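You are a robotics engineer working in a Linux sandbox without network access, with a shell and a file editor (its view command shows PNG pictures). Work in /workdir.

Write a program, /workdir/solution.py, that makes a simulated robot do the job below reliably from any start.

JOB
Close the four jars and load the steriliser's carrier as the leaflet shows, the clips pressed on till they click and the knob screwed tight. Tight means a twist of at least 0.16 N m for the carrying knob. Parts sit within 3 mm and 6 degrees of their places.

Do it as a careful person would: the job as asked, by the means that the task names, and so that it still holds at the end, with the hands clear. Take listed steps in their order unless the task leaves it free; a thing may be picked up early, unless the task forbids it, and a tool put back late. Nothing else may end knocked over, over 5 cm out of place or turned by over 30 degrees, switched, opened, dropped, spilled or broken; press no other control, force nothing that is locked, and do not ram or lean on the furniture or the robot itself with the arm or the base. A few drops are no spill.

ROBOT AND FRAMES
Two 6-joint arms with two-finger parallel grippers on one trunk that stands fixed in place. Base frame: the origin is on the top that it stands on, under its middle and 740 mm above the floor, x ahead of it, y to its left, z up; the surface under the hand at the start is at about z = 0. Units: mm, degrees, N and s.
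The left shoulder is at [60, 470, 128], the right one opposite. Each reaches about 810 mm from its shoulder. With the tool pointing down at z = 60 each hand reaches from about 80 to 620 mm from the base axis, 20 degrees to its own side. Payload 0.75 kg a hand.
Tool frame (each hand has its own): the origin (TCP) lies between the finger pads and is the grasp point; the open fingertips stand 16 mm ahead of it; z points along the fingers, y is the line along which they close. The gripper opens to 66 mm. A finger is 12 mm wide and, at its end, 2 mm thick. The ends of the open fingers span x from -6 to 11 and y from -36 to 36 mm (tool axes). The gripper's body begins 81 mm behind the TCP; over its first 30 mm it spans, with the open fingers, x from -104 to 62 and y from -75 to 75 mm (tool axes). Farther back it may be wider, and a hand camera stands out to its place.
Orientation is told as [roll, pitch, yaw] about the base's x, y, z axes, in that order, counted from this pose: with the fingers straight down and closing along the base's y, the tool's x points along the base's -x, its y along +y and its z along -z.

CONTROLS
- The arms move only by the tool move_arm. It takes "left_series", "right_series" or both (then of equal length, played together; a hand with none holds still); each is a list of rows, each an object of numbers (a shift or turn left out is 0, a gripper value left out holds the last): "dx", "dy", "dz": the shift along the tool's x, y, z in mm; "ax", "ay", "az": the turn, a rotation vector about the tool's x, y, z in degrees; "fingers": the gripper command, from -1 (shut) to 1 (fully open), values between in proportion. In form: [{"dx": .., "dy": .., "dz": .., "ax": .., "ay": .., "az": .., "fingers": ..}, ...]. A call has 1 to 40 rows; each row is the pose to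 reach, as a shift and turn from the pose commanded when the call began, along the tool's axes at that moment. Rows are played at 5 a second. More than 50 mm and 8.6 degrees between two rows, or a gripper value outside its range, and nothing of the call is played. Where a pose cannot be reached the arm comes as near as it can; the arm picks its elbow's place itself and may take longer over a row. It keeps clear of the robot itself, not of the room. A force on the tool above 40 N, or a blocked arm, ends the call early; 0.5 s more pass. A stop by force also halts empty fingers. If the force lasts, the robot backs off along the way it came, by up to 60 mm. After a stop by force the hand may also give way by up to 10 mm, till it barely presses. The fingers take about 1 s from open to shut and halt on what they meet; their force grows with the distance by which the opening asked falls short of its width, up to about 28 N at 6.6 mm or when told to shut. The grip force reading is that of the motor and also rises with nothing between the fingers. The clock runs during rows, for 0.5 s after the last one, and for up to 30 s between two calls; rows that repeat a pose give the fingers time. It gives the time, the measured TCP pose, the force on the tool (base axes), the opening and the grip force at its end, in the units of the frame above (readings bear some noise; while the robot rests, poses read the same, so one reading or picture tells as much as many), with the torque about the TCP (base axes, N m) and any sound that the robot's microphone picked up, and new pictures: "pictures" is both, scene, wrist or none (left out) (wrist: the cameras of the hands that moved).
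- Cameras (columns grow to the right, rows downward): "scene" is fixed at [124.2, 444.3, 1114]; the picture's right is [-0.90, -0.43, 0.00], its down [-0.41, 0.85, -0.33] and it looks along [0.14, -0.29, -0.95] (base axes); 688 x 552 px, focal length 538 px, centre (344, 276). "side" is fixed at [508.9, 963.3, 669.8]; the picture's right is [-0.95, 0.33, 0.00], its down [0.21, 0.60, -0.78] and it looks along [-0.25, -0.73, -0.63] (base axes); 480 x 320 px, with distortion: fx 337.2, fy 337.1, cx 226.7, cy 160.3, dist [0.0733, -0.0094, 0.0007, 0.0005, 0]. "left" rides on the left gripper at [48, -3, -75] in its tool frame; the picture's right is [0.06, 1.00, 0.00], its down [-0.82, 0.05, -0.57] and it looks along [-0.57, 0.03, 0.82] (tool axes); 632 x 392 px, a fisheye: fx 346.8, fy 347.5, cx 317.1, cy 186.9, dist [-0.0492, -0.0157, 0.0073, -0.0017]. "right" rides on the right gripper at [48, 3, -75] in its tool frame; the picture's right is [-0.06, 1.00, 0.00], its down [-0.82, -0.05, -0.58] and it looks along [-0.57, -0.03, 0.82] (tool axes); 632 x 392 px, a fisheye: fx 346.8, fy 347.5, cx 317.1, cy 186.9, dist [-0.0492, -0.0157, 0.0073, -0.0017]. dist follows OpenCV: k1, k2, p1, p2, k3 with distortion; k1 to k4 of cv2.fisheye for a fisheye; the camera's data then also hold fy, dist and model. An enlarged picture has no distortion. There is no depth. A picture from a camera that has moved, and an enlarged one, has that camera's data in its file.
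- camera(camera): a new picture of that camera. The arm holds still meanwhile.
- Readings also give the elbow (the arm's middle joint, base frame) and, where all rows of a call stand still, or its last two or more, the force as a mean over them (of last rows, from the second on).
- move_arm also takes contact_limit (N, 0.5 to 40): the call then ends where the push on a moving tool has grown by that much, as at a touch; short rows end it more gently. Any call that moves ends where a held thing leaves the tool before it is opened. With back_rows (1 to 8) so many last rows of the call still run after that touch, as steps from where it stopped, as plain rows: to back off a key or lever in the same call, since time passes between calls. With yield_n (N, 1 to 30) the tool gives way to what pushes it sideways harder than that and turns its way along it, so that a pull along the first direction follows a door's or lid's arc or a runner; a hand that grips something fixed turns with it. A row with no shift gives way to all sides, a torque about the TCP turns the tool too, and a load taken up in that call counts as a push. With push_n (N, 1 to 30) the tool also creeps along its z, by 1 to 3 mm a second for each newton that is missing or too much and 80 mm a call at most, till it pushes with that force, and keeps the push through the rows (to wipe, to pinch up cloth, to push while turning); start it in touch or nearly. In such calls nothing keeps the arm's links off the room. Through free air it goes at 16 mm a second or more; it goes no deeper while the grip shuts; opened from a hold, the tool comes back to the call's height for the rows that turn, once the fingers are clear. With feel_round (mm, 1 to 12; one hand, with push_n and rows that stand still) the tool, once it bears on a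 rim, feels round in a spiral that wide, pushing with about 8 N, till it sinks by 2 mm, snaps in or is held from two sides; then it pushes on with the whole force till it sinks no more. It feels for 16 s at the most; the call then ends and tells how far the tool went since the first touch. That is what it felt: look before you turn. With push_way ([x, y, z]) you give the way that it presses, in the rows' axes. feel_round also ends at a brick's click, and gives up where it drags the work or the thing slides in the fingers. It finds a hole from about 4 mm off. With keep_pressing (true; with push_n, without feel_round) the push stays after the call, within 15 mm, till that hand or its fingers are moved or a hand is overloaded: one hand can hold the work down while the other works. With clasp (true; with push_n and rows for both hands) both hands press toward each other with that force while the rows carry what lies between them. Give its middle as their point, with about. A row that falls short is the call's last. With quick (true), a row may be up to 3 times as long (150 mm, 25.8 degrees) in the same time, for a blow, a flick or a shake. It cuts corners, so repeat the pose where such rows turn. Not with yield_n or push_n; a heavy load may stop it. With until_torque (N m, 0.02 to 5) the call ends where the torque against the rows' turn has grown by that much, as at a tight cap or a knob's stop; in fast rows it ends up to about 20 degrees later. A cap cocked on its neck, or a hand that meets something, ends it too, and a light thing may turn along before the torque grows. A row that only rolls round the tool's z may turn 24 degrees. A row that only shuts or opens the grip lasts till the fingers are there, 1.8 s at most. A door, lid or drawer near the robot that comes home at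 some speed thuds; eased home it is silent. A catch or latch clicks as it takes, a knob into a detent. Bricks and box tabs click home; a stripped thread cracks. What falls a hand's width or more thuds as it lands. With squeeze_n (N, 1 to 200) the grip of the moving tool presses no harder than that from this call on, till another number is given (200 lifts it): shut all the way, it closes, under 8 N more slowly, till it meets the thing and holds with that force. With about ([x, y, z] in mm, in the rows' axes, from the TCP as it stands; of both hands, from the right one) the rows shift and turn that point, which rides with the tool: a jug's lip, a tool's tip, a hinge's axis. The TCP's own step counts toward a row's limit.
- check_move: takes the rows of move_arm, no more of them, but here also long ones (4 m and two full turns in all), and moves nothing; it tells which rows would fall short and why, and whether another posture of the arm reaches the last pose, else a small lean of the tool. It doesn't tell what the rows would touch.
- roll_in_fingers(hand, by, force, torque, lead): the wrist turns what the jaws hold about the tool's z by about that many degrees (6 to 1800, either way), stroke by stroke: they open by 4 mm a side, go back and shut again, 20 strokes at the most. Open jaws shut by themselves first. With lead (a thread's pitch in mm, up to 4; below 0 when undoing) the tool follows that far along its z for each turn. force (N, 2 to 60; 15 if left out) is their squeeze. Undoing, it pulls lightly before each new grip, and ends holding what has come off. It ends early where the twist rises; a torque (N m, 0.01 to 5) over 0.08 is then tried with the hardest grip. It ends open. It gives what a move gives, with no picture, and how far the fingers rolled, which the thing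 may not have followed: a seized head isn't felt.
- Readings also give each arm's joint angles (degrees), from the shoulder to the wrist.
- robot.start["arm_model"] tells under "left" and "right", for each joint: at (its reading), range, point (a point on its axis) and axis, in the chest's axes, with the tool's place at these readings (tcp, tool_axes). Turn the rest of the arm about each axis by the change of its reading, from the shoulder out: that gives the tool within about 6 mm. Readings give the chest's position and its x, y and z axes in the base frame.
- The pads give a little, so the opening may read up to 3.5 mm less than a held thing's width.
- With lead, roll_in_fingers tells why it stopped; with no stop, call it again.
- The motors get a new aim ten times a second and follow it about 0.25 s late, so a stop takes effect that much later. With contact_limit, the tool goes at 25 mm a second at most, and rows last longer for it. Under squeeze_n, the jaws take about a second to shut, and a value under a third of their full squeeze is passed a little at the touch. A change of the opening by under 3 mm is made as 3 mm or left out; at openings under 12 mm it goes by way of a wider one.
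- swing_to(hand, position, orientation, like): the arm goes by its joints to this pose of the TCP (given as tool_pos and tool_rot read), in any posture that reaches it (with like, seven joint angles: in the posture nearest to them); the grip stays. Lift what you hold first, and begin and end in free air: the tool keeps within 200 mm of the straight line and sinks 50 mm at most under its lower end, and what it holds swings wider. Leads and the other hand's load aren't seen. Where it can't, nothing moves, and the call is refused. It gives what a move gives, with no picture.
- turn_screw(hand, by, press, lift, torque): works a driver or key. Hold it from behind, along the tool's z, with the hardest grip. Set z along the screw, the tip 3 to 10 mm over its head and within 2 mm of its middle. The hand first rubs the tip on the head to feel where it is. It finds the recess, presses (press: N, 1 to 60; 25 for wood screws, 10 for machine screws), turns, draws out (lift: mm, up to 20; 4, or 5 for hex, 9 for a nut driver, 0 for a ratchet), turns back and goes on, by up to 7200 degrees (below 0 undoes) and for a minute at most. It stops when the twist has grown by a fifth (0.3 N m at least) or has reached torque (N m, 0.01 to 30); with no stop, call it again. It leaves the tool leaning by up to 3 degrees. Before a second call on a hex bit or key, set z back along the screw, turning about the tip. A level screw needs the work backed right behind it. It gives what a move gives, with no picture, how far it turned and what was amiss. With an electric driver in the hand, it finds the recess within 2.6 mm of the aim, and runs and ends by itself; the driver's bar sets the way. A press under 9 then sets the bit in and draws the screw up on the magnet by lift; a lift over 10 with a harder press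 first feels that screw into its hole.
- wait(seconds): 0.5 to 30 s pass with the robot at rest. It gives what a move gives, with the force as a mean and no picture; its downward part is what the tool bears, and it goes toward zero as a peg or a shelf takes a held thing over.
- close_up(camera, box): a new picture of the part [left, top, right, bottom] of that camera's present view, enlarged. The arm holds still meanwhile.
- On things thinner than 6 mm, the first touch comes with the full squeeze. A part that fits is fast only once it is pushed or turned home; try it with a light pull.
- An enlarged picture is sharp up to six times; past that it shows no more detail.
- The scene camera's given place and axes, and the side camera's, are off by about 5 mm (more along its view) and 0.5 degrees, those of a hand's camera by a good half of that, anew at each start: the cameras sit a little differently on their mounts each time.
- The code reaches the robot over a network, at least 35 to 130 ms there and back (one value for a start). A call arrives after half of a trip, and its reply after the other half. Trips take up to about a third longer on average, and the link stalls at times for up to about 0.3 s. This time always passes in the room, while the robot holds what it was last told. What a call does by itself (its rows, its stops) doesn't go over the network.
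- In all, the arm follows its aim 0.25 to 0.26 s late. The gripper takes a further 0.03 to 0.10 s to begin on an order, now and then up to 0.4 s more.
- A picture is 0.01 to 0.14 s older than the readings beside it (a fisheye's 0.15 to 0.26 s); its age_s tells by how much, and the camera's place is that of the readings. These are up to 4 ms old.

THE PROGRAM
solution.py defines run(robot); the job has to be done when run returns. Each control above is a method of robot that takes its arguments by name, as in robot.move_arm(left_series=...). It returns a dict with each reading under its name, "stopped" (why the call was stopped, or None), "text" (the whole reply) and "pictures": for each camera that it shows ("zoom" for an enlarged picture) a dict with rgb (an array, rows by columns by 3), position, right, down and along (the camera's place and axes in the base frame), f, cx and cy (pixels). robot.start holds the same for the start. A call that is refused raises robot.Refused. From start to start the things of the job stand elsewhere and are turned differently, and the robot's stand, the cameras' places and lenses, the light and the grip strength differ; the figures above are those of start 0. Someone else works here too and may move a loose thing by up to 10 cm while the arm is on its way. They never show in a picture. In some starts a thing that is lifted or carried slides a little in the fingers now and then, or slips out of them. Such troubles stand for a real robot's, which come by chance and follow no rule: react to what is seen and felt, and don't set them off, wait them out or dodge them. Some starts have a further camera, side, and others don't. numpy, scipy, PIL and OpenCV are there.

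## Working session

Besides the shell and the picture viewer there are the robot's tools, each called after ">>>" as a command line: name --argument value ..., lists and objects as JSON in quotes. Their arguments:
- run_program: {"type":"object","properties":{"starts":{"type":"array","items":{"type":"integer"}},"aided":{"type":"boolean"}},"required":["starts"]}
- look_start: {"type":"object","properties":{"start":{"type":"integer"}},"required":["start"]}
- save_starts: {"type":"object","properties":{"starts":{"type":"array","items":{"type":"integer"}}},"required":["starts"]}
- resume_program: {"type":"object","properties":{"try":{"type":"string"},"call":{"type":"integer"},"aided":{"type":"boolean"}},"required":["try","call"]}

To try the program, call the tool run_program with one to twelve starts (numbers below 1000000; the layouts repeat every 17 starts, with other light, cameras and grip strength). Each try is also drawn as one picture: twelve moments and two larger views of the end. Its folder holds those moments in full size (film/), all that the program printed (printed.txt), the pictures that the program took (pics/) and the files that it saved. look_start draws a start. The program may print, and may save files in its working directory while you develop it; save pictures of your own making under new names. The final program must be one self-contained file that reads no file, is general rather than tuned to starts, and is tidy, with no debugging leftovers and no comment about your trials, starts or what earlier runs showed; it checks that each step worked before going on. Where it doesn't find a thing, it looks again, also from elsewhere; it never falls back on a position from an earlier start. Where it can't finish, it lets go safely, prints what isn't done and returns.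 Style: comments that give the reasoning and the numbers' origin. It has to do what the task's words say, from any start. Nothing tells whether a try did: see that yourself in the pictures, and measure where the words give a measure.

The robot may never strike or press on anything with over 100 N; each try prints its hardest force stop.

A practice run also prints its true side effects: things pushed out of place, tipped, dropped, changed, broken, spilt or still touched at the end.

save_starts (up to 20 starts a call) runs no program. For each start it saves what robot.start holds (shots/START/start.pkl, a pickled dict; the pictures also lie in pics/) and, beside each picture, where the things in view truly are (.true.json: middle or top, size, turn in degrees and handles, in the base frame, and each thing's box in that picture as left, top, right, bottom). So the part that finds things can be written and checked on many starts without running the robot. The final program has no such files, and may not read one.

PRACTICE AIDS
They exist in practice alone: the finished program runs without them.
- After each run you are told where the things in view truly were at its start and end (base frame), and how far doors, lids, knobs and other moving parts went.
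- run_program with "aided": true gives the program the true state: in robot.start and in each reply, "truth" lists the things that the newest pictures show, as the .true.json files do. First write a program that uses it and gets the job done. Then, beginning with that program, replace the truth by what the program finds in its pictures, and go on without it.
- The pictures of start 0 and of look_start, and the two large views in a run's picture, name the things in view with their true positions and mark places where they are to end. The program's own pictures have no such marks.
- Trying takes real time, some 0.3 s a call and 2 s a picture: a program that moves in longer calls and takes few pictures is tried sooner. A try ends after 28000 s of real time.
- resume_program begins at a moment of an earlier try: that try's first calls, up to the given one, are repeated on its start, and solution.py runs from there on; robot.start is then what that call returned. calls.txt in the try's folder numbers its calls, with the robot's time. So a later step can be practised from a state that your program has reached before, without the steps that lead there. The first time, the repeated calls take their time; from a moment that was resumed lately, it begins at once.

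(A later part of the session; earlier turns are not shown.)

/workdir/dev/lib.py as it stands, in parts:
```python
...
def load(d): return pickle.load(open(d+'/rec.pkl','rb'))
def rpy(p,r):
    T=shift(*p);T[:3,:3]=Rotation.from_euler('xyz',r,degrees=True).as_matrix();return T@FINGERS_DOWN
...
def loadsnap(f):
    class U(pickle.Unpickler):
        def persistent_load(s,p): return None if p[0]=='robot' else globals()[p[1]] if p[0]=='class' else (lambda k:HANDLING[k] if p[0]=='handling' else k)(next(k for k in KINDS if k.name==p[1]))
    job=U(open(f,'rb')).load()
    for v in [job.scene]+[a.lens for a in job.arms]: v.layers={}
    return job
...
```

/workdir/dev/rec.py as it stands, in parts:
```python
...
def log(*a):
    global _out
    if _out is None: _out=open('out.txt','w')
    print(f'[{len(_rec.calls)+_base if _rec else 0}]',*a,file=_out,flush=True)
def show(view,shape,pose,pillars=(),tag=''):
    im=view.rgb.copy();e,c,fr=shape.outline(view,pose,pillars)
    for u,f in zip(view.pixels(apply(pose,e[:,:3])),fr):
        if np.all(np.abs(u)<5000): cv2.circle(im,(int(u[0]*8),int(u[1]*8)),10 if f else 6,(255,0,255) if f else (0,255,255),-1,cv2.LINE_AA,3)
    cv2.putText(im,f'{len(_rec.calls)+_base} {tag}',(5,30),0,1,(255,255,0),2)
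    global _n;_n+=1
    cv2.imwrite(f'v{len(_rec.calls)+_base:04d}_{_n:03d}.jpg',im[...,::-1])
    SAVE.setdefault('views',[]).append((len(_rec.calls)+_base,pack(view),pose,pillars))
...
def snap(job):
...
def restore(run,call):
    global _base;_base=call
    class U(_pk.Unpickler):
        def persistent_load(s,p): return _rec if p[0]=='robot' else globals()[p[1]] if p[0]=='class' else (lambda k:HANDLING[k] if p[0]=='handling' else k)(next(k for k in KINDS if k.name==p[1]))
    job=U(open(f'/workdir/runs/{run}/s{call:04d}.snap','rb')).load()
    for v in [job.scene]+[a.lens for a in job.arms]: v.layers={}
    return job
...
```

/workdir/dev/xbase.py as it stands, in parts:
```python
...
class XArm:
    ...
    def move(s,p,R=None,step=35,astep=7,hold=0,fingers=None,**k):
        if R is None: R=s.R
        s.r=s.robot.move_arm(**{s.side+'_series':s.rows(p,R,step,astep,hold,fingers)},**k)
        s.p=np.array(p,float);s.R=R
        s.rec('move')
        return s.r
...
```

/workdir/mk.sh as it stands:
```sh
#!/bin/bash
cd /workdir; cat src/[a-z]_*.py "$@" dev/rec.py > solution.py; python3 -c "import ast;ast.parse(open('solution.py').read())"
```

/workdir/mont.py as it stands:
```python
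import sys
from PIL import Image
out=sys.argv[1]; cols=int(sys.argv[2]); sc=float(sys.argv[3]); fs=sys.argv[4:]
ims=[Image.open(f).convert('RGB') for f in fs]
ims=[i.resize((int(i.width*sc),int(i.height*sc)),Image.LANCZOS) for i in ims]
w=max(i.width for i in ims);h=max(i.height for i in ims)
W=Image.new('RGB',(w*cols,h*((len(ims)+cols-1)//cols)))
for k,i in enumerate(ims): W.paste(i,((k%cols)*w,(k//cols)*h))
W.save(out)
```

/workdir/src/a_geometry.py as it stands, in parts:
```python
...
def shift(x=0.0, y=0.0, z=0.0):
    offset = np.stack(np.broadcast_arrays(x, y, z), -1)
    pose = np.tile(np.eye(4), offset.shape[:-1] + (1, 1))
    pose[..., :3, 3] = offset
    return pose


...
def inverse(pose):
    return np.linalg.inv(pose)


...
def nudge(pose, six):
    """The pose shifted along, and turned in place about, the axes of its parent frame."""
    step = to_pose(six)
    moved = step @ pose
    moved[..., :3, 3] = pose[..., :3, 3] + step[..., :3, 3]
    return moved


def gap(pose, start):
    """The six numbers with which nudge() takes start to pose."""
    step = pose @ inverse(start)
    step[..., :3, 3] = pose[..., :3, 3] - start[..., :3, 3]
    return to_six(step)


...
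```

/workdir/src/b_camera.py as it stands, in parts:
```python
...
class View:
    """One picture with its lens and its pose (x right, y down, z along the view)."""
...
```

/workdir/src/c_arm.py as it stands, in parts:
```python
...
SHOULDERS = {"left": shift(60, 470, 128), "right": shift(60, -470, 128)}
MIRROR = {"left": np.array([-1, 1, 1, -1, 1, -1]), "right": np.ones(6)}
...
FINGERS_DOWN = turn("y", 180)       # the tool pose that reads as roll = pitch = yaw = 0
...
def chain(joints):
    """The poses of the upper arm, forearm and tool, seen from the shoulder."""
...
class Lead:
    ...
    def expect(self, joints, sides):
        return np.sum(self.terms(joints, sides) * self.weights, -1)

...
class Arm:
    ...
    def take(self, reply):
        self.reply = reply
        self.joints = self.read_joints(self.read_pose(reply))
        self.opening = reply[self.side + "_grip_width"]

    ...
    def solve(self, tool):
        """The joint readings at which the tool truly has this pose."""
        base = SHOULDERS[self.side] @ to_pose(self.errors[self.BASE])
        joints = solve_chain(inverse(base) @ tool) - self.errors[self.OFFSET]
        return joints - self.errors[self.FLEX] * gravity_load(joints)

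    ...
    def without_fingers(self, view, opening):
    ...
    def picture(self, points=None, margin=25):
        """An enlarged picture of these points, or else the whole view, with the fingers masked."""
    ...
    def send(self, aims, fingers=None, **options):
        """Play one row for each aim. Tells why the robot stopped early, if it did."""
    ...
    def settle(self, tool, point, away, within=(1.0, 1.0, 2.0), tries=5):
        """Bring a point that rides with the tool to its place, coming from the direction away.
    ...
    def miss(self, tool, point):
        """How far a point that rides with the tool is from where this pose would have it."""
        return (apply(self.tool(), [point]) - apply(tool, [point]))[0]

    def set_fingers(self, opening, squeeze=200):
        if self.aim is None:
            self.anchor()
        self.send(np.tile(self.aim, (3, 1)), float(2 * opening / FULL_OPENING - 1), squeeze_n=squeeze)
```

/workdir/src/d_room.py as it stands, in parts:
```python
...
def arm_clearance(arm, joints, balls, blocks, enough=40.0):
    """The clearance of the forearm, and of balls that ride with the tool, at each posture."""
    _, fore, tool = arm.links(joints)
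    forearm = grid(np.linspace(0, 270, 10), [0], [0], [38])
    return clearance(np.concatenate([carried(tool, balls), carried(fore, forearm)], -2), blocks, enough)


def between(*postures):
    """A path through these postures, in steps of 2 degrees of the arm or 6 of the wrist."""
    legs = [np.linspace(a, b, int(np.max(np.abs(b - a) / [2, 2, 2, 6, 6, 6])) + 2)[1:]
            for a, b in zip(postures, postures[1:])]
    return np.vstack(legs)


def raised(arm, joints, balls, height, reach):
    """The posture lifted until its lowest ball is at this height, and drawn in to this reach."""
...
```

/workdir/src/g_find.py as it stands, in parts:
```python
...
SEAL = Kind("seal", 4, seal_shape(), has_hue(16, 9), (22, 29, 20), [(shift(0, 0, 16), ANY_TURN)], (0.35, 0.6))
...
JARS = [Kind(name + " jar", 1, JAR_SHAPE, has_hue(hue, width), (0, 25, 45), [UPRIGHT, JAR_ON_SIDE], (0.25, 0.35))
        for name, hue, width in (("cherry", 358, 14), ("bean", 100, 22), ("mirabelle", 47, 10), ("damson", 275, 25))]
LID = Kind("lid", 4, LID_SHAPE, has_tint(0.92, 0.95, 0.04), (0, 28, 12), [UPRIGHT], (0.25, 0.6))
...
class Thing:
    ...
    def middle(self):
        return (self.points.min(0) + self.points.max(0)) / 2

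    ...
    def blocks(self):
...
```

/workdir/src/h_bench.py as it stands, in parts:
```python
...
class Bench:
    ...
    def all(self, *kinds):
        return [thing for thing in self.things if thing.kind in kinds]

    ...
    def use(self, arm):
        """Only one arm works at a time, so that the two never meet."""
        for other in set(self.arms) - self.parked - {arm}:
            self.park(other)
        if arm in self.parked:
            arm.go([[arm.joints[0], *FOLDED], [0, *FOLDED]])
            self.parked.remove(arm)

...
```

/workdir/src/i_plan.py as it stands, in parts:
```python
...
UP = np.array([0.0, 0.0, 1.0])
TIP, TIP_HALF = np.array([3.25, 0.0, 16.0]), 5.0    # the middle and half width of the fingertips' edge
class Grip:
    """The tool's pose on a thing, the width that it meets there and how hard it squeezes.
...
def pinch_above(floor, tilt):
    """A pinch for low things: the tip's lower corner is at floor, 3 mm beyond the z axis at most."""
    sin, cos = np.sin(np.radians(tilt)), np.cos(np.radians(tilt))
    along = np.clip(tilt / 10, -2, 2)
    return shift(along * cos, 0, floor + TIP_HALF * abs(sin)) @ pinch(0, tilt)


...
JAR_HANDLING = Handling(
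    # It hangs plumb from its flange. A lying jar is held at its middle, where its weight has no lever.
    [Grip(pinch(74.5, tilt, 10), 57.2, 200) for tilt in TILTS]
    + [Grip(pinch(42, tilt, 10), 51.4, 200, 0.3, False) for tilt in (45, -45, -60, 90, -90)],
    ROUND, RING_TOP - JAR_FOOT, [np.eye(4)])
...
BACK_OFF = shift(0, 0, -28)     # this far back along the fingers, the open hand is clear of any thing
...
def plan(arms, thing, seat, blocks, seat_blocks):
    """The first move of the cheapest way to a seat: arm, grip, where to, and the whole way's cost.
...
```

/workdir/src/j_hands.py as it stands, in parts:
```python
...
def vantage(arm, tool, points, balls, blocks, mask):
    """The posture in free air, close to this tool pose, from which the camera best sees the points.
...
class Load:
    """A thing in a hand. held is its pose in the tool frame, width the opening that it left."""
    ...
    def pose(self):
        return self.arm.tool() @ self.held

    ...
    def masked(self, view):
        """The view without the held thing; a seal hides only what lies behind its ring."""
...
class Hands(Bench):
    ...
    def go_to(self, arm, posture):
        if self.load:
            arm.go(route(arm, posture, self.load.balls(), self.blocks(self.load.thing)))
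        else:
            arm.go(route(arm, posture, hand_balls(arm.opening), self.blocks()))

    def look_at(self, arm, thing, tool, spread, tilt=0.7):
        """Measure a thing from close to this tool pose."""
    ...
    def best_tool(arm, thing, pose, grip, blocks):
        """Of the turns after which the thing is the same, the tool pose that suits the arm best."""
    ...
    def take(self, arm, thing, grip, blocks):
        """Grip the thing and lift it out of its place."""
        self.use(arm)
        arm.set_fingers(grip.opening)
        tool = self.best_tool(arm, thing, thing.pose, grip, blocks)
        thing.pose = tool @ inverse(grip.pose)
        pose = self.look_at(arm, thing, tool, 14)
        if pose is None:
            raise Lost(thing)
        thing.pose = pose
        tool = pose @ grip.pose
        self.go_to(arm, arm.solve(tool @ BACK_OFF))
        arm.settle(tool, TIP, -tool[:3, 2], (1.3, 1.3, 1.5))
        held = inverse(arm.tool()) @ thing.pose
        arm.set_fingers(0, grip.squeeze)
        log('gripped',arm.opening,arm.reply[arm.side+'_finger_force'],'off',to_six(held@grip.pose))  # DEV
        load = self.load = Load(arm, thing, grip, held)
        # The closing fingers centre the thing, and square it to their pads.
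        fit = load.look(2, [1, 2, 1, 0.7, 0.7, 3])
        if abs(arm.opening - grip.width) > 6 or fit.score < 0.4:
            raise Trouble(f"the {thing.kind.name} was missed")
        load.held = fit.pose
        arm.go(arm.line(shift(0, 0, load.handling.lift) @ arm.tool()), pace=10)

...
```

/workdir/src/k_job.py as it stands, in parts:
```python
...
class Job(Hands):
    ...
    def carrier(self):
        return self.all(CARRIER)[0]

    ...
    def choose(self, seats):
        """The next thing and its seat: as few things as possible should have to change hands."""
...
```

View /tmp/a.png

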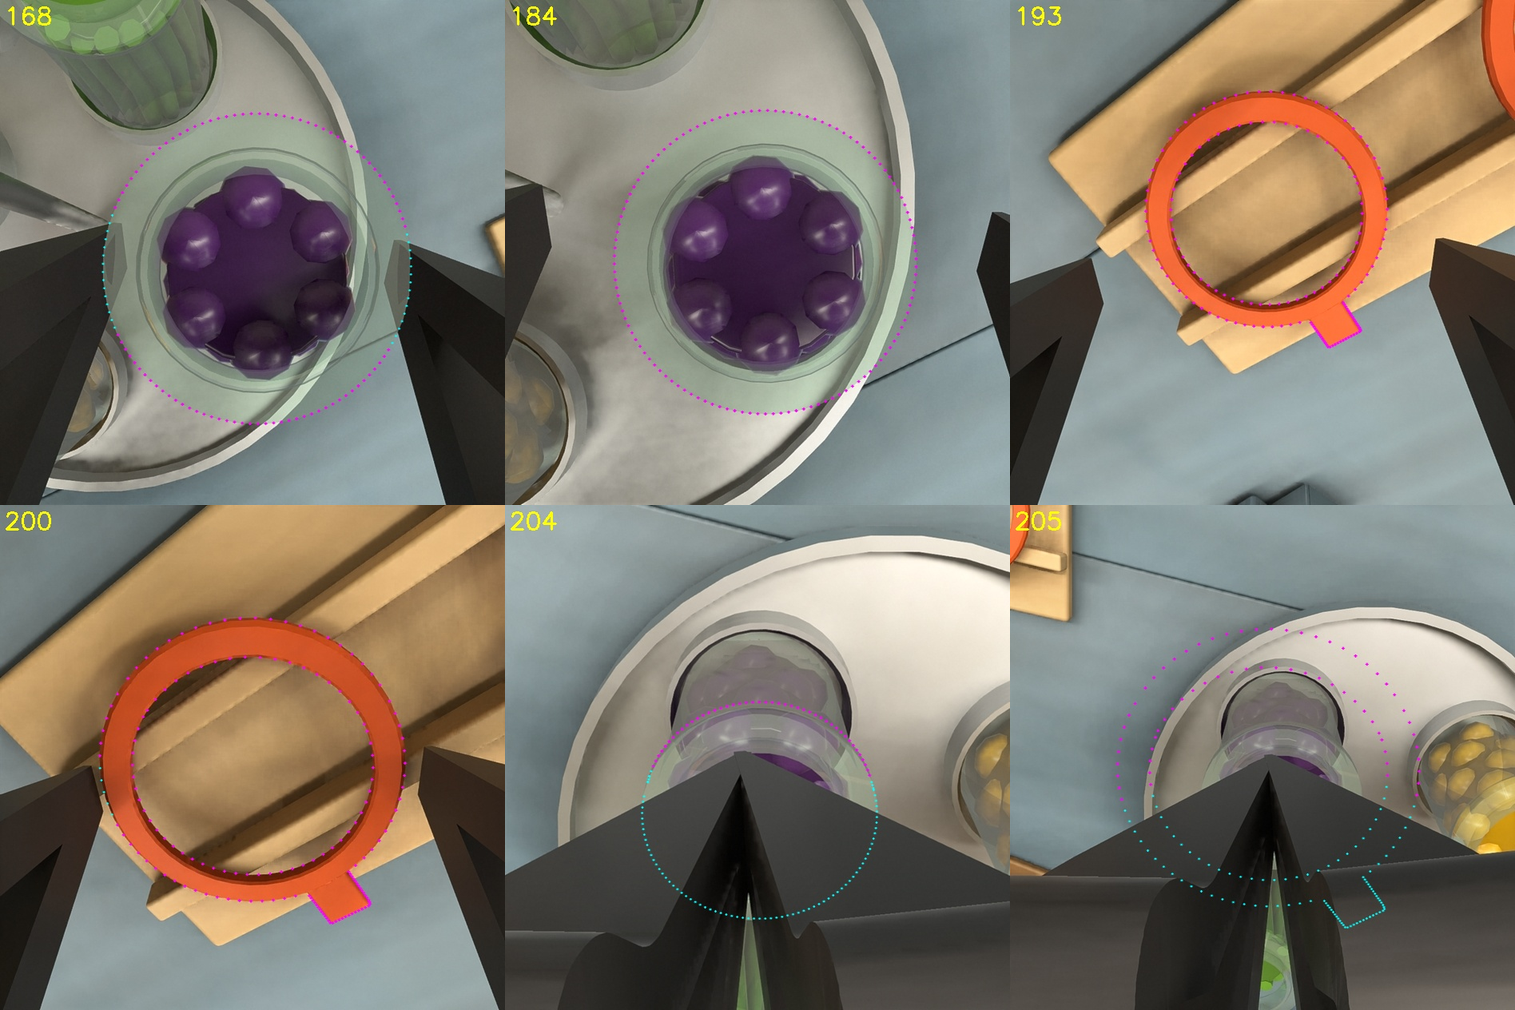

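```bash
cd /workdir && cat > dev/e9.py <<'E'
def run(robot):
    b=restore('016_start19',184)
    thing,seat=b.choose(b.steps[1]);here=b.blocks(thing)
    arm,grip,stop,_=plan(b.arms,thing,seat.pose(b.carrier),here,b.blocks(thing,*seat.stack))
    b.use(arm);arm.set_fingers(66)
    tool=b.best_tool(arm,thing,thing.pose,grip,here);thing.pose=b.look_at(arm,thing,tool,14);tool=thing.pose@grip.pose
    b.go_to(arm,arm.solve(tool@BACK_OFF));arm.settle(tool,TIP,-tool[:3,2],(1.3,1.3,1.5));b.cur=(arm,thing,grip,seat);snap(b)
    def rep(tag):
        log(tag,arm.reply['t'],arm.opening,arm.reply[arm.side+'_finger_force'])
    def pic(tag):
        show(arm.picture(thing.points,40),SEAL.shape,thing.pose,tag=tag)
    for sq in (2,4,8,16,200):
        for k in range(4):
            arm.set_fingers(0,sq);rep(f'sq{sq}')
        pic(f'sq{sq}')
    arm.set_fingers(66);pic('open')
    for w in (60,57,54,51):
        arm.set_fingers(w);rep(f'w{w}');arm.set_fingers(w);rep(f'w{w}')
    pic('51')
E
./mk.sh dev/e9.py
```

```text
(no output)
```

>>> resume_program --try "016_start19" --call 184 --aided true

```text
start 19: the program ran to its end; ended at 397 s after 50 calls; force stops 0; side effects: carrier seal is still touched; picture: runs/017_start19/film.png
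truly, at the start (base frame, mm): jar carrier middle [395.0, -51.0, 74.0], turned -89.0 degrees; cherry jar middle [403.0, 212.0, 41.0], turned -27.0 degrees; rubber seal middle [283.0, -239.0, 18.0], turned -180.0 degrees; glass lid middle [330.0, 116.0, 9.0], turned 75.0 degrees; bean jar middle [203.0, -9.0, 41.0], turned 116.0 degrees; rubber seal middle [284.0, -323.0, 18.0], turned -180.0 degrees; glass lid middle [172.0, 246.0, 9.0], turned -145.0 degrees; mirabelle jar middle [399.0, 389.0, 41.0], turned -34.0 degrees; rubber seal middle [285.0, -407.0, 18.0], turned -180.0 degrees; glass lid middle [527.0, 275.0, 9.0], turned -50.0 degrees; damson jar middle [267.0, 240.0, 41.0], turned 66.0 degrees; rubber seal middle [285.0, -491.0, 18.0], turned -180.0 degrees; glass lid middle [208.0, 424.0, 9.0], turned 13.0 degrees; preserving thermometer middle [509.0, -225.0, 98.0], turned -105.0 degrees; spring clip middle [581.0, -41.0, 7.0], turned -123.0 degrees; spring clip middle [387.0, -320.0, 7.0], turned 153.0 degrees
truly, at the end (base frame, mm): jar carrier middle [395.0, -51.0, 74.0], turned -89.0 degrees; cherry jar middle [440.0, -3.0, 53.0], turned 8.0 degrees; rubber seal middle [286.0, -240.0, 18.0], turned -176.0 degrees; glass lid middle [330.0, 116.0, 9.0], turned 75.0 degrees; bean jar middle [443.0, -96.0, 53.0], turned 145.0 degrees; rubber seal middle [290.0, -313.0, 18.0], turned -180.0 degrees; glass lid middle [172.0, 246.0, 9.0], turned -145.0 degrees; mirabelle jar middle [347.0, -6.0, 53.0], turned -38.0 degrees; rubber seal middle [291.0, -397.0, 18.0], turned -180.0 degrees; glass lid middle [527.0, 275.0, 9.0], turned -50.0 degrees; damson jar middle [351.0, -99.0, 53.0], turned -103.0 degrees; rubber seal middle [291.0, -481.0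, 18.0], turned -180.0 degrees; glass lid middle [208.0, 424.0, 9.0], turned 13.0 degrees; preserving thermometer middle [509.0, -225.0, 98.0], turned -105.0 degrees; spring clip middle [581.0, -41.0, 7.0], turned -123.0 degrees; spring clip middle [387.0, -320.0, 7.0], turned 153.0 degrees
```

```bash
cd /workdir && cat runs/017_start19/out.txt | cut -c1-160; python3 mont.py /tmp/a.png 4 0.7 $(ls runs/017_start19/v0*.jpg | tail -8)
```

```text
[184] plan [('right', 144, 0, [357.0, -106.0])] 1.11 2
[193] measure seal moved [ 0.11  0.49 -0.9  -0.06 -0.35 -0.15] score 0.99 seen 1.00
[196]   settle [0.05 1.71 1.07]
[198]   settle [0.01 0.03 0.86]
[199] sq2 361.6 59.8 2.0
[200] sq2 362.8 59.8 2.0
[201] sq2 364.0 59.6 2.2
[202] sq2 365.2 59.6 1.4
[204] sq4 366.4 56.6 2.3
[205] sq4 367.6 56.4 2.9
[206] sq4 368.8 56.4 2.6
[207] sq4 370.0 56.4 2.8
[209] sq8 371.4 47.5 3.9
[210] sq8 372.6 36.7 3.4
[211] sq8 373.8 29.7 5.6
[212] sq8 375.0 29.7 4.9
[214] sq16 376.3 26.3 14.1
[215] sq16 377.5 26.3 14.3
[216] sq16 378.7 26.2 14.6
[217] sq16 379.9 26.2 14.2
[219] sq200 381.2 25.2 27.7
[220] sq200 382.4 25.2 27.8
[221] sq200 383.5 25.2 27.4
[222] sq200 384.7 25.2 27.9
[226] w60 388.8 60.1 0.0
[227] w60 390.0 60.1 0.0
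[228] w57 391.2 57.0 0.1
[229] w57 392.4 57.0 0.1
[230] w54 393.6 54.2 1.1
[231] w54 394.8 54.2 0.5
[232] w51 396.2 49.3 0.9
[233] w51 397.4 49.4 0.1
[234] real time 393 cpu 3
```

View /tmp/a.png

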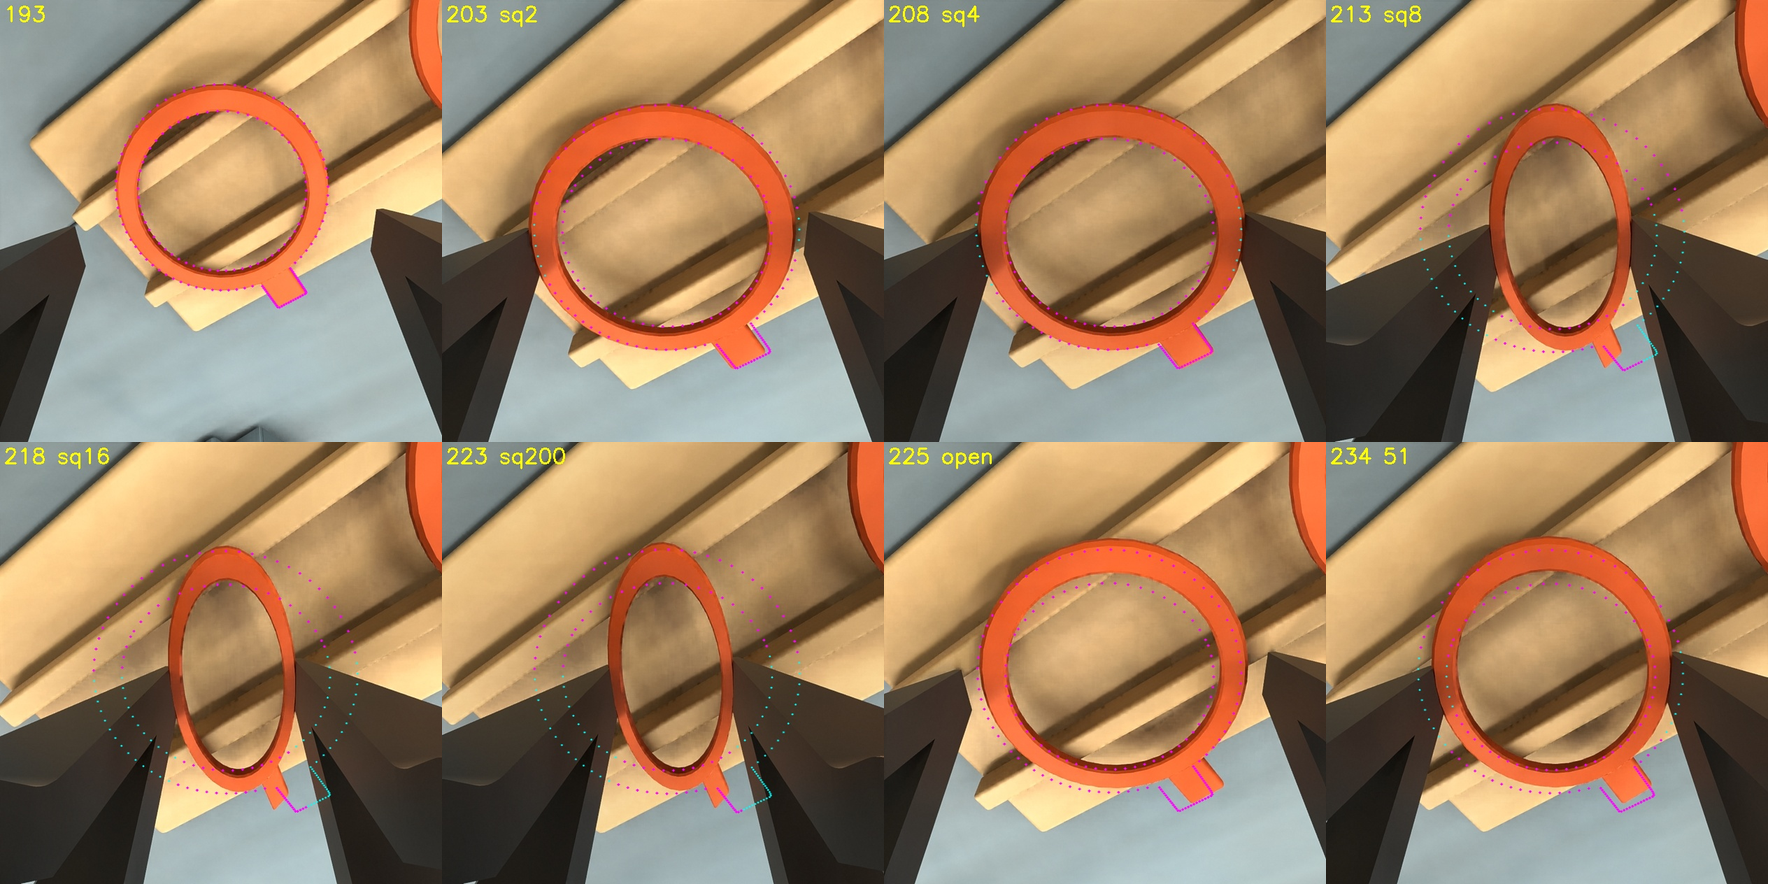

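```bash
cd /workdir
cat > dev/e10.py <<'E'
def swing(arm,aim):
    pose = SHOULDERS[arm.side] @ chain(aim)[2]
    angles = Rotation.from_matrix((pose @ FINGERS_DOWN)[:3, :3]).as_euler("xyz", degrees=True)
    like = np.insert(aim * MIRROR[arm.side], 2, 0.0)
    arm.take(arm.robot.swing_to(hand=arm.side, position=pose[:3, 3].tolist(),orientation=angles.tolist(), like=like.tolist()));arm.aim=aim
def run(robot):
    b=restore('016_start19',184)
    arm=b.arms[0]
    for seat,tilt in ((b.steps[1][0],-20),(b.steps[1][2],0)):
        g=Grip(pinch_above(0,tilt),57,200);th=Thing(LID,seat.pose(b.carrier))
        tool=shift(0,0,8)@b.best_tool(arm,th,th.pose,g,b.blocks(*seat.stack))
        b.go_to(arm,arm.solve(shift(0,0,15)@tool));arm.settle(tool,TIP,UP,(.1,.1,.1),2)
        goal=arm.solve(tool);back=arm.solve(nudge(tool,[0,0,8,0,0,0]))-goal;back[[0,3]]=.4,-.6;back=np.copysign(np.maximum(np.abs(back),.4),back)
        A=goal+back+arm.lead.expect(goal+back,np.sign(back));B=goal+arm.lead.expect(goal,-np.sign(back));log('goal',goal,'back',back,A-goal,B-goal)
        for k in range(6):
            arm.send(np.array([(A+B)/2,A,A]));q=arm.joints;arm.send(np.array([(A+B)/2,B,B]));log('rows ',arm.miss(tool,TIP),arm.joints-goal,q-goal,arm.reply['t'])
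        for k in range(6):
            try:
                swing(arm,A);q=arm.joints;swing(arm,B);log('swing',arm.miss(tool,TIP),arm.joints-goal,q-goal,arm.reply['t'])
            except robot.Refused: pass
        for k in range(3):
            robot.wait(seconds=1);arm.take(robot.wait(seconds=1));log('wait',arm.miss(tool,TIP),arm.joints-goal)
        for k in range(3):
            arm.send(np.array([B,B]));log('hold',arm.miss(tool,TIP),arm.joints-goal)
E
./mk.sh dev/e10.py
```

```text
(no output)
```

>>> resume_program --try "016_start19" --call 184 --aided true

```text
start 19: the program ran to its end; ended at 421 s after 78 calls; force stops 0; side effects: none; picture: runs/018_start19/film.png
truly, at the start (base frame, mm): jar carrier middle [395.0, -51.0, 74.0], turned -89.0 degrees; cherry jar middle [403.0, 212.0, 41.0], turned -27.0 degrees; rubber seal middle [283.0, -239.0, 18.0], turned -180.0 degrees; glass lid middle [330.0, 116.0, 9.0], turned 75.0 degrees; bean jar middle [203.0, -9.0, 41.0], turned 116.0 degrees; rubber seal middle [284.0, -323.0, 18.0], turned -180.0 degrees; glass lid middle [172.0, 246.0, 9.0], turned -145.0 degrees; mirabelle jar middle [399.0, 389.0, 41.0], turned -34.0 degrees; rubber seal middle [285.0, -407.0, 18.0], turned -180.0 degrees; glass lid middle [527.0, 275.0, 9.0], turned -50.0 degrees; damson jar middle [267.0, 240.0, 41.0], turned 66.0 degrees; rubber seal middle [285.0, -491.0, 18.0], turned -180.0 degrees; glass lid middle [208.0, 424.0, 9.0], turned 13.0 degrees; preserving thermometer middle [509.0, -225.0, 98.0], turned -105.0 degrees; spring clip middle [581.0, -41.0, 7.0], turned -123.0 degrees; spring clip middle [387.0, -320.0, 7.0], turned 153.0 degrees
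truly, at the end (base frame, mm): jar carrier middle [395.0, -51.0, 74.0], turned -89.0 degrees; cherry jar middle [440.0, -3.0, 53.0], turned 8.0 degrees; rubber seal middle [283.0, -239.0, 18.0], turned -180.0 degrees; glass lid middle [330.0, 116.0, 9.0], turned 75.0 degrees; bean jar middle [443.0, -96.0, 53.0], turned 145.0 degrees; rubber seal middle [284.0, -323.0, 18.0], turned -180.0 degrees; glass lid middle [172.0, 246.0, 9.0], turned -145.0 degrees; mirabelle jar middle [347.0, -6.0, 53.0], turned -38.0 degrees; rubber seal middle [285.0, -407.0, 18.0], turned -180.0 degrees; glass lid middle [527.0, 275.0, 9.0], turned -50.0 degrees; damson jar middle [351.0, -99.0, 53.0], turned -103.0 degrees; rubber seal middle [285.0, -491.0, 18.0], turned -180.0 degrees; glass lid middle [208.0, 424.0, 9.0], turned 13.0 degrees; preserving thermometer middle [509.0, -225.0, 98.0], turned -105.0 degrees; spring clip middle [581.0, -41.0, 7.0], turned -123.0 degrees; spring clip middle [387.0, -320.0, 7.0], turned 153.0 degrees
```

```bash
cd /workdir && cat $(ls -d runs/* | tail -1)/out.txt | cut -c1-200
```

```text
[188]   settle [ 0.83  0.34 -1.82]
[190]   settle [ 1.22  1.77 -2.21]
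[190] goal [-48.13  40.96  51.36  -9.75  69.48  27.58] back [ 0.4  -0.4  -1.41 -0.6   1.46 -0.4 ] [ 0.6  -2.6  -2.36 -0.9   1.6  -0.45] [-0.   -0.45 -0.28 -0.   -0.27  0.26]
[192] rows  [-2.38  0.8  -4.83] [-0.16 -0.33  1.46  0.06 -0.92  0.04] [ 0.55 -0.32 -1.98 -0.82  1.75 -0.48] 338.8
[194] rows  [-0.22  1.57  3.68] [ 0.13 -0.68  0.58 -0.14 -0.13  0.28] [ 0.33 -1.17 -0.3  -0.65  0.82 -0.51] 341.2
[196] rows  [0.42 0.   2.89] [-0.01 -0.2  -0.15  0.13  0.1  -0.17] [ 0.4  -0.66 -1.27 -0.61  1.5  -0.35] 343.6
[198] rows  [-0.09 -0.23  1.29] [-0.03 -0.29  0.34 -0.01 -0.35  0.11] [ 0.27 -0.65 -1.41 -0.62  1.64 -0.59] 346.0
[200] rows  [ 1.12  2.49 -1.42] [ 0.31 -0.43  1.08 -0.26 -0.73  0.24] [ 0.57 -0.52 -1.02 -0.7   1.26 -0.47] 348.4
[202] rows  [0.64 0.24 2.49] [-0.02 -0.14 -0.2   0.24  0.15 -0.12] [ 0.68 -0.25 -2.14 -0.71  2.02 -0.04] 350.8
[204] swing [ 1.14 -0.21  1.78] [ 0.13  0.13 -0.53 -0.16  0.3  -0.04] [ 0.61 -0.45 -1.25 -0.9   1.3  -0.11] 352.5
[206] swing [1.32 0.52 0.99] [ 0.15 -0.38  0.62 -0.11 -0.71  0.15] [ 0.44 -0.39 -1.5  -0.52  1.54 -0.25] 354.1
[208] swing [1.41 0.61 1.89] [ 0.11 -0.12 -0.1   0.08 -0.   -0.02] [ 0.44 -0.3  -1.74 -0.52  1.79 -0.37] 355.8
[210] swing [1.57 0.06 1.88] [ 0.16  0.01 -0.31 -0.13  0.07 -0.  ] [ 0.58 -0.28 -1.58 -0.83  1.54 -0.19] 357.4
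[212] swing [ 1.19 -0.    0.39] [ 0.07  0.01 -0.05  0.02 -0.16 -0.1 ] [ 0.44 -0.46 -1.36 -0.43  1.42 -0.26] 359.1
[214] swing [1.42 0.51 1.59] [ 0.09 -0.12 -0.05  0.12 -0.07 -0.14] [ 0.47 -0.31 -1.63 -0.54  1.48 -0.31] 360.8
[216] wait [ 1.    0.66 -0.22] [ 0.06  0.01  0.02  0.15 -0.06  0.04]
[218] wait [ 0.89  0.89 -0.92] [ 0.05  0.04  0.08  0.2  -0.06  0.03]
[220] wait [ 0.66  0.68 -1.52] [ 0.06  0.09  0.09  0.1  -0.09  0.08]
[221] hold [ 0.66  0.68 -1.62] [ 0.06  0.09  0.11  0.1  -0.1   0.08]
[222] hold [ 0.96  0.48 -1.82] [ 0.06  0.2  -0.04  0.09 -0.06  0.08]
[223] hold [ 0.95  0.51 -2.02] [ 0.05  0.28 -0.18  0.15  0.08  0.04]
[227]   settle [1.23 0.56 1.8 ]
[229]   settle [ 1.15 -1.47  0.93]
[229] goal [-58.79  44.55  42.82  -0.81  92.42 135.13] back [ 0.4   0.4  -1.85 -0.6   1.68 -0.4 ] [ 0.5  -0.05 -2.69 -0.88  2.   -0.55] [-0.17 -2.18 -0.23  0.02 -0.07  0.18]
[231] rows  [ 1.17 -0.12  2.51] [ 0.11  0.21 -0.87 -0.04  0.59  0.04] [ 0.54  0.16 -1.55 -0.68  1.39 -0.29] 386.4
[233] rows  [0.28 0.4  0.12] [ 0.04 -0.07  0.1   0.03 -0.03  0.18] [ 0.48  0.14 -1.29 -0.75  1.49 -0.36] 388.8
[235] rows  [-0.22 -0.5   0.72] [-0.06  0.13 -0.37  0.03  0.24 -0.02] [ 0.41  0.54 -2.35 -0.61  2.02 -0.33] 391.2
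[237] rows  [-1.35 -0.64  0.5 ] [-0.08 -0.14  0.16 -0.18 -0.09 -0.15] [ 0.55  0.55 -2.27 -0.68  2.   -0.3 ] 393.6
[239] rows  [-1.52 -0.93 -0.09] [-0.17 -0.09  0.19 -0.04 -0.17 -0.13] [ 0.39  0.41 -1.89 -0.82  1.76 -0.56] 396.0
[241] rows  [-0.48  0.3  -0.08] [-0.01 -0.65  1.21 -0.05 -0.91  0.14] [ 0.42  0.16 -1.45 -0.75  1.64 -0.42] 398.4
[243] swing [-0.49 -0.43 -0.21] [ 0.03  0.04 -0.04 -0.26 -0.   -0.04] [ 0.43  0.08 -1.36 -0.68  1.27 -0.3 ] 400.1
[245] swing [-0.48 -0.3   0.4 ] [ 0.01  0.11 -0.28 -0.18  0.24 -0.06] [ 0.45  0.38 -1.86 -0.82  1.76 -0.5 ] 401.7
[247] swing [-0.32 -0.22 -0.09] [-0.02 -0.09  0.18 -0.04 -0.16  0.01] [ 0.43  0.16 -1.52 -0.82  1.63 -0.52] 403.4
[249] swing [-0.45 -0.21  1.6 ] [-0.01  0.01 -0.33 -0.11  0.32 -0.08] [ 0.36  0.07 -1.43 -0.68  1.49 -0.48] 405.1
[251] swing [-0.36 -0.34  0.2 ] [ 0.02 -0.05  0.06 -0.18 -0.08 -0.05] [ 0.43  0.28 -1.72 -0.68  1.71 -0.51] 406.8
[253] swing [-0.35 -0.71  2.4 ] [-0.02  0.2  -0.83 -0.11  0.63 -0.1 ] [ 0.38  0.16 -1.57 -0.75  1.61 -0.46] 408.4
[255] wait [-0.73 -0.55  0.81] [-0.05 -0.14  0.11 -0.11 -0.11 -0.02]
[257] wait [-0.81 -0.49  1.41] [-0.05 -0.35  0.38 -0.12 -0.31  0.08]
[259] wait [-0.61 -0.39  2.11] [-0.03 -0.34  0.22 -0.12 -0.16  0.1 ]
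[260] hold [-0.61 -0.29  2.21] [-0.02 -0.36  0.25 -0.12 -0.17  0.11]
[261] hold [-0.81 -0.39  2.31] [-0.05 -0.37  0.24 -0.12 -0.15  0.09]
[262] hold [-0.78 -0.4   2.52] [-0.07 -0.45  0.36 -0.04 -0.25  0.07]
[262] real time 61 cpu 1
```

```bash
cd /workdir
cat > dev/q5.py <<'E'
exec(open('dev/lib.py').read())
st,calls,S=load('runs/016_start19');last={}
M={s:inverse(rpy(st[s+'_tool_pos'],st[s+'_tool_rot']))@View(dict(st['pictures'][s],rgb=np.zeros((2,2,3),np.uint8))).pose for s in('left','right')}
n=0
for i,(name,k,r) in enumerate(calls,1):
    if 'left_tool_pos' in r: last=r
    if name=='close_up' and k['camera']!='scene':
        s=k['camera'];p=r['pictures']['zoom'];v=View(dict(p,rgb=np.zeros((2,2,3),np.uint8)))
        if i>70 and n<14: n+=1;print(i,gap(v.pose@inverse(M[s]),rpy(last[s+'_tool_pos'],last[s+'_tool_rot'])),p.get('age_s'),r.get('t'),last['t'])
E
python3 dev/q5.py
cat > dev/q6.py <<'E'
exec(open('dev/lib.py').read())
b=loadsnap('runs/016_start0/s0121.snap');arm=b.arms[0];t=b.all(JARS[1])[0];seat=b.steps[0][1]
st,calls,S=load('runs/016_start0');arm.take(calls[-1][2]);g=JAR_HANDLING.grips[1]
L=Load(arm,t,g,inverse(g.pose));b.load=L;bl=b.blocks(t)
place=b.best_tool(arm,t,seat.pose(b.carrier),g,bl)
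goal=vantage(arm,shift(0,0,24)@place,b.carrier.points,L.balls(),bl,L.masked(arm.without_fingers(arm.lens,arm.opening)))
print(arm.joints,goal,arm.tool(goal)[:3,3])
balls=L.balls();start=arm.joints;print(arm_clearance(arm,np.array([start,goal]),balls,bl))
for height, reach in [(0, 600), (110, 600), (175, 600), (225, 600), (270, 600), (240, 400), (300, 280)]:
    path = between(start, *(raised(arm, q, balls, height, reach) for q in (start, goal)), goal)
    print(height,reach,arm_clearance(arm, path, balls, bl).round().astype(int))
for t in b.things: print(t.kind.name,t.middle.round(),end=';')
E
python3 dev/q6.py
```

```text
71 [ 0.74 -0.34  0.37  0.08 -0.02  0.06] 0.229 None 151.8
74 [-1.55  0.08 -0.04 -0.02 -0.05  0.06] 0.218 None 164.7
79 [-1.62  0.58 -0.18 -0.04 -0.12  0.04] 0.235 None 170.0
82 [-2.02 -0.24 -0.33 -0.14 -0.08 -0.04] 0.221 None 176.0
83 [-2.02 -0.24 -0.32 -0.13 -0.08 -0.03] 0.244 None 176.0
95 [-1.88 -0.26 -0.26 -0.09 -0.05 -0.02] 0.223 None 193.9
102 [ 0.23  0.25 -0.26  0.04  0.05 -0.02] 0.232 None 211.5
107 [ 0.56  0.3  -0.17  0.03  0.08 -0.05] 0.239 None 216.8
110 [ 0.28  0.47 -0.05 -0.03  0.04  0.03] 0.245 None 222.7
111 [ 0.27  0.48 -0.16 -0.02  0.04  0.03] 0.231 None 222.7
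123 [ 0.33  0.26 -0.21 -0.02  0.03  0.03] 0.247 None 236.5
127 [ 2.46 -2.26 -0.57  0.1  -0.22 -0.04] 0.243 None 244.6
134 [ 2.42 -2.41 -0.47  0.05 -0.18 -0.03] 0.249 None 252.1
137 [ 2.78 -1.28 -0.66  0.11 -0.16  0.06] 0.222 None 256.9
[-17.95  29.2   72.97   0.84  88.48  -3.02] [ -51.57   48.83   32.41   -2.67   90.31 -152.94] [431.86   0.31 130.84]
[18.96 23.  ]
0 600 [ 19  20  20  21  22  22  23  24  22  17  16  16  19  22  22  13   4  -6 -13 -18 -18 -14  -8  -5   8  19  21  23  23  23]
110 600 [30 40 40 40 40 40 40 40 40 40 40 40 40 40 40 40 40 40 40 40 40 40 33 23 17 16 16 17 17 18 13  4 -2 -3  4 11 17 21 23]
175 600 [28 37 40 40 40 40 40 40 40 40 40 40 40 40 40 40 40 40 40 40 40 40 40 40 40 40 40 40 40 40 40 40 40 40 40 40 40 40 39 31 27 27 28 15  4 -3 -5  2 10 17 21 23]
225 600 [30 40 40 40 40 40 40 40 40 40 40 40 40 40 40 40 40 40 40 40 40 40 40 40 40 40 40 40 40 40 40 40 40 40 40 40 40 40 40 40 40 40 40 40 40 40 38 24 12 -2 -5  1  9 16 21 23]
270 600 [33 40 40 40 40 40 40 40 40 40 40 40 40 40 40 40 40 40 40 40 40 40 40 40 40 40 40 40 40 40 40 40 40 40 40 40 40 40 40 40 40 40 40 40 40 40 40 40 40 40 29 15 -1 -5  0  8 16 21 23]
240 400 [40 40 40 40 40 40 40 40 40 40 40 40 40 40 40 40 40 40 40 40 40 40 40 40 40 40 40 40 40 40 40 40 40 40 40 40 40 40 40 40 40 40 39 30 21 11  1  4 -6 -9 -2  4 11 18 21 23]
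300 280 [36 40 40 40 40 40 40 40 40 40 40 40 40 40 40 40 40 40 40 40 40 40 40 40 40 40 40 40 40 40 40 40 40 40 40 40 40 40 40 40 40 40 40 40 40 40 40 40 40 40 40 40 40 40 40 40 40 40 40 40 40 40 39 29 19  8  2 -2 -8 -4  3 10 17
 21 23]
carrier [388.  44.  74.];leaflet [707. 256. 131.];stand [ 587. -157.   23.];seal [ 235. -224.   17.];seal [ 238. -140.   17.];seal [ 230. -392.   17.];seal [ 233. -308.   17.];rack [ 239. -266.    2.];cherry jar [436.  89.  51.];bean jar [501. 333.  39.];mirabelle jar [343.  93.  51.];damson jar [568.  74.  39.];lid [565. 182.   9.];lid [220. 417.   9.];lid [192.  39.   9.];lid [436. 451.   9.];knob [ 530. -375.   16.];thermometer [ 587. -157.   98.];clip [570. -15.   7.];clip [ 549. -257.    7.];clip [ 326. -246.    7.];clip [ 662. -235.    7.];
```

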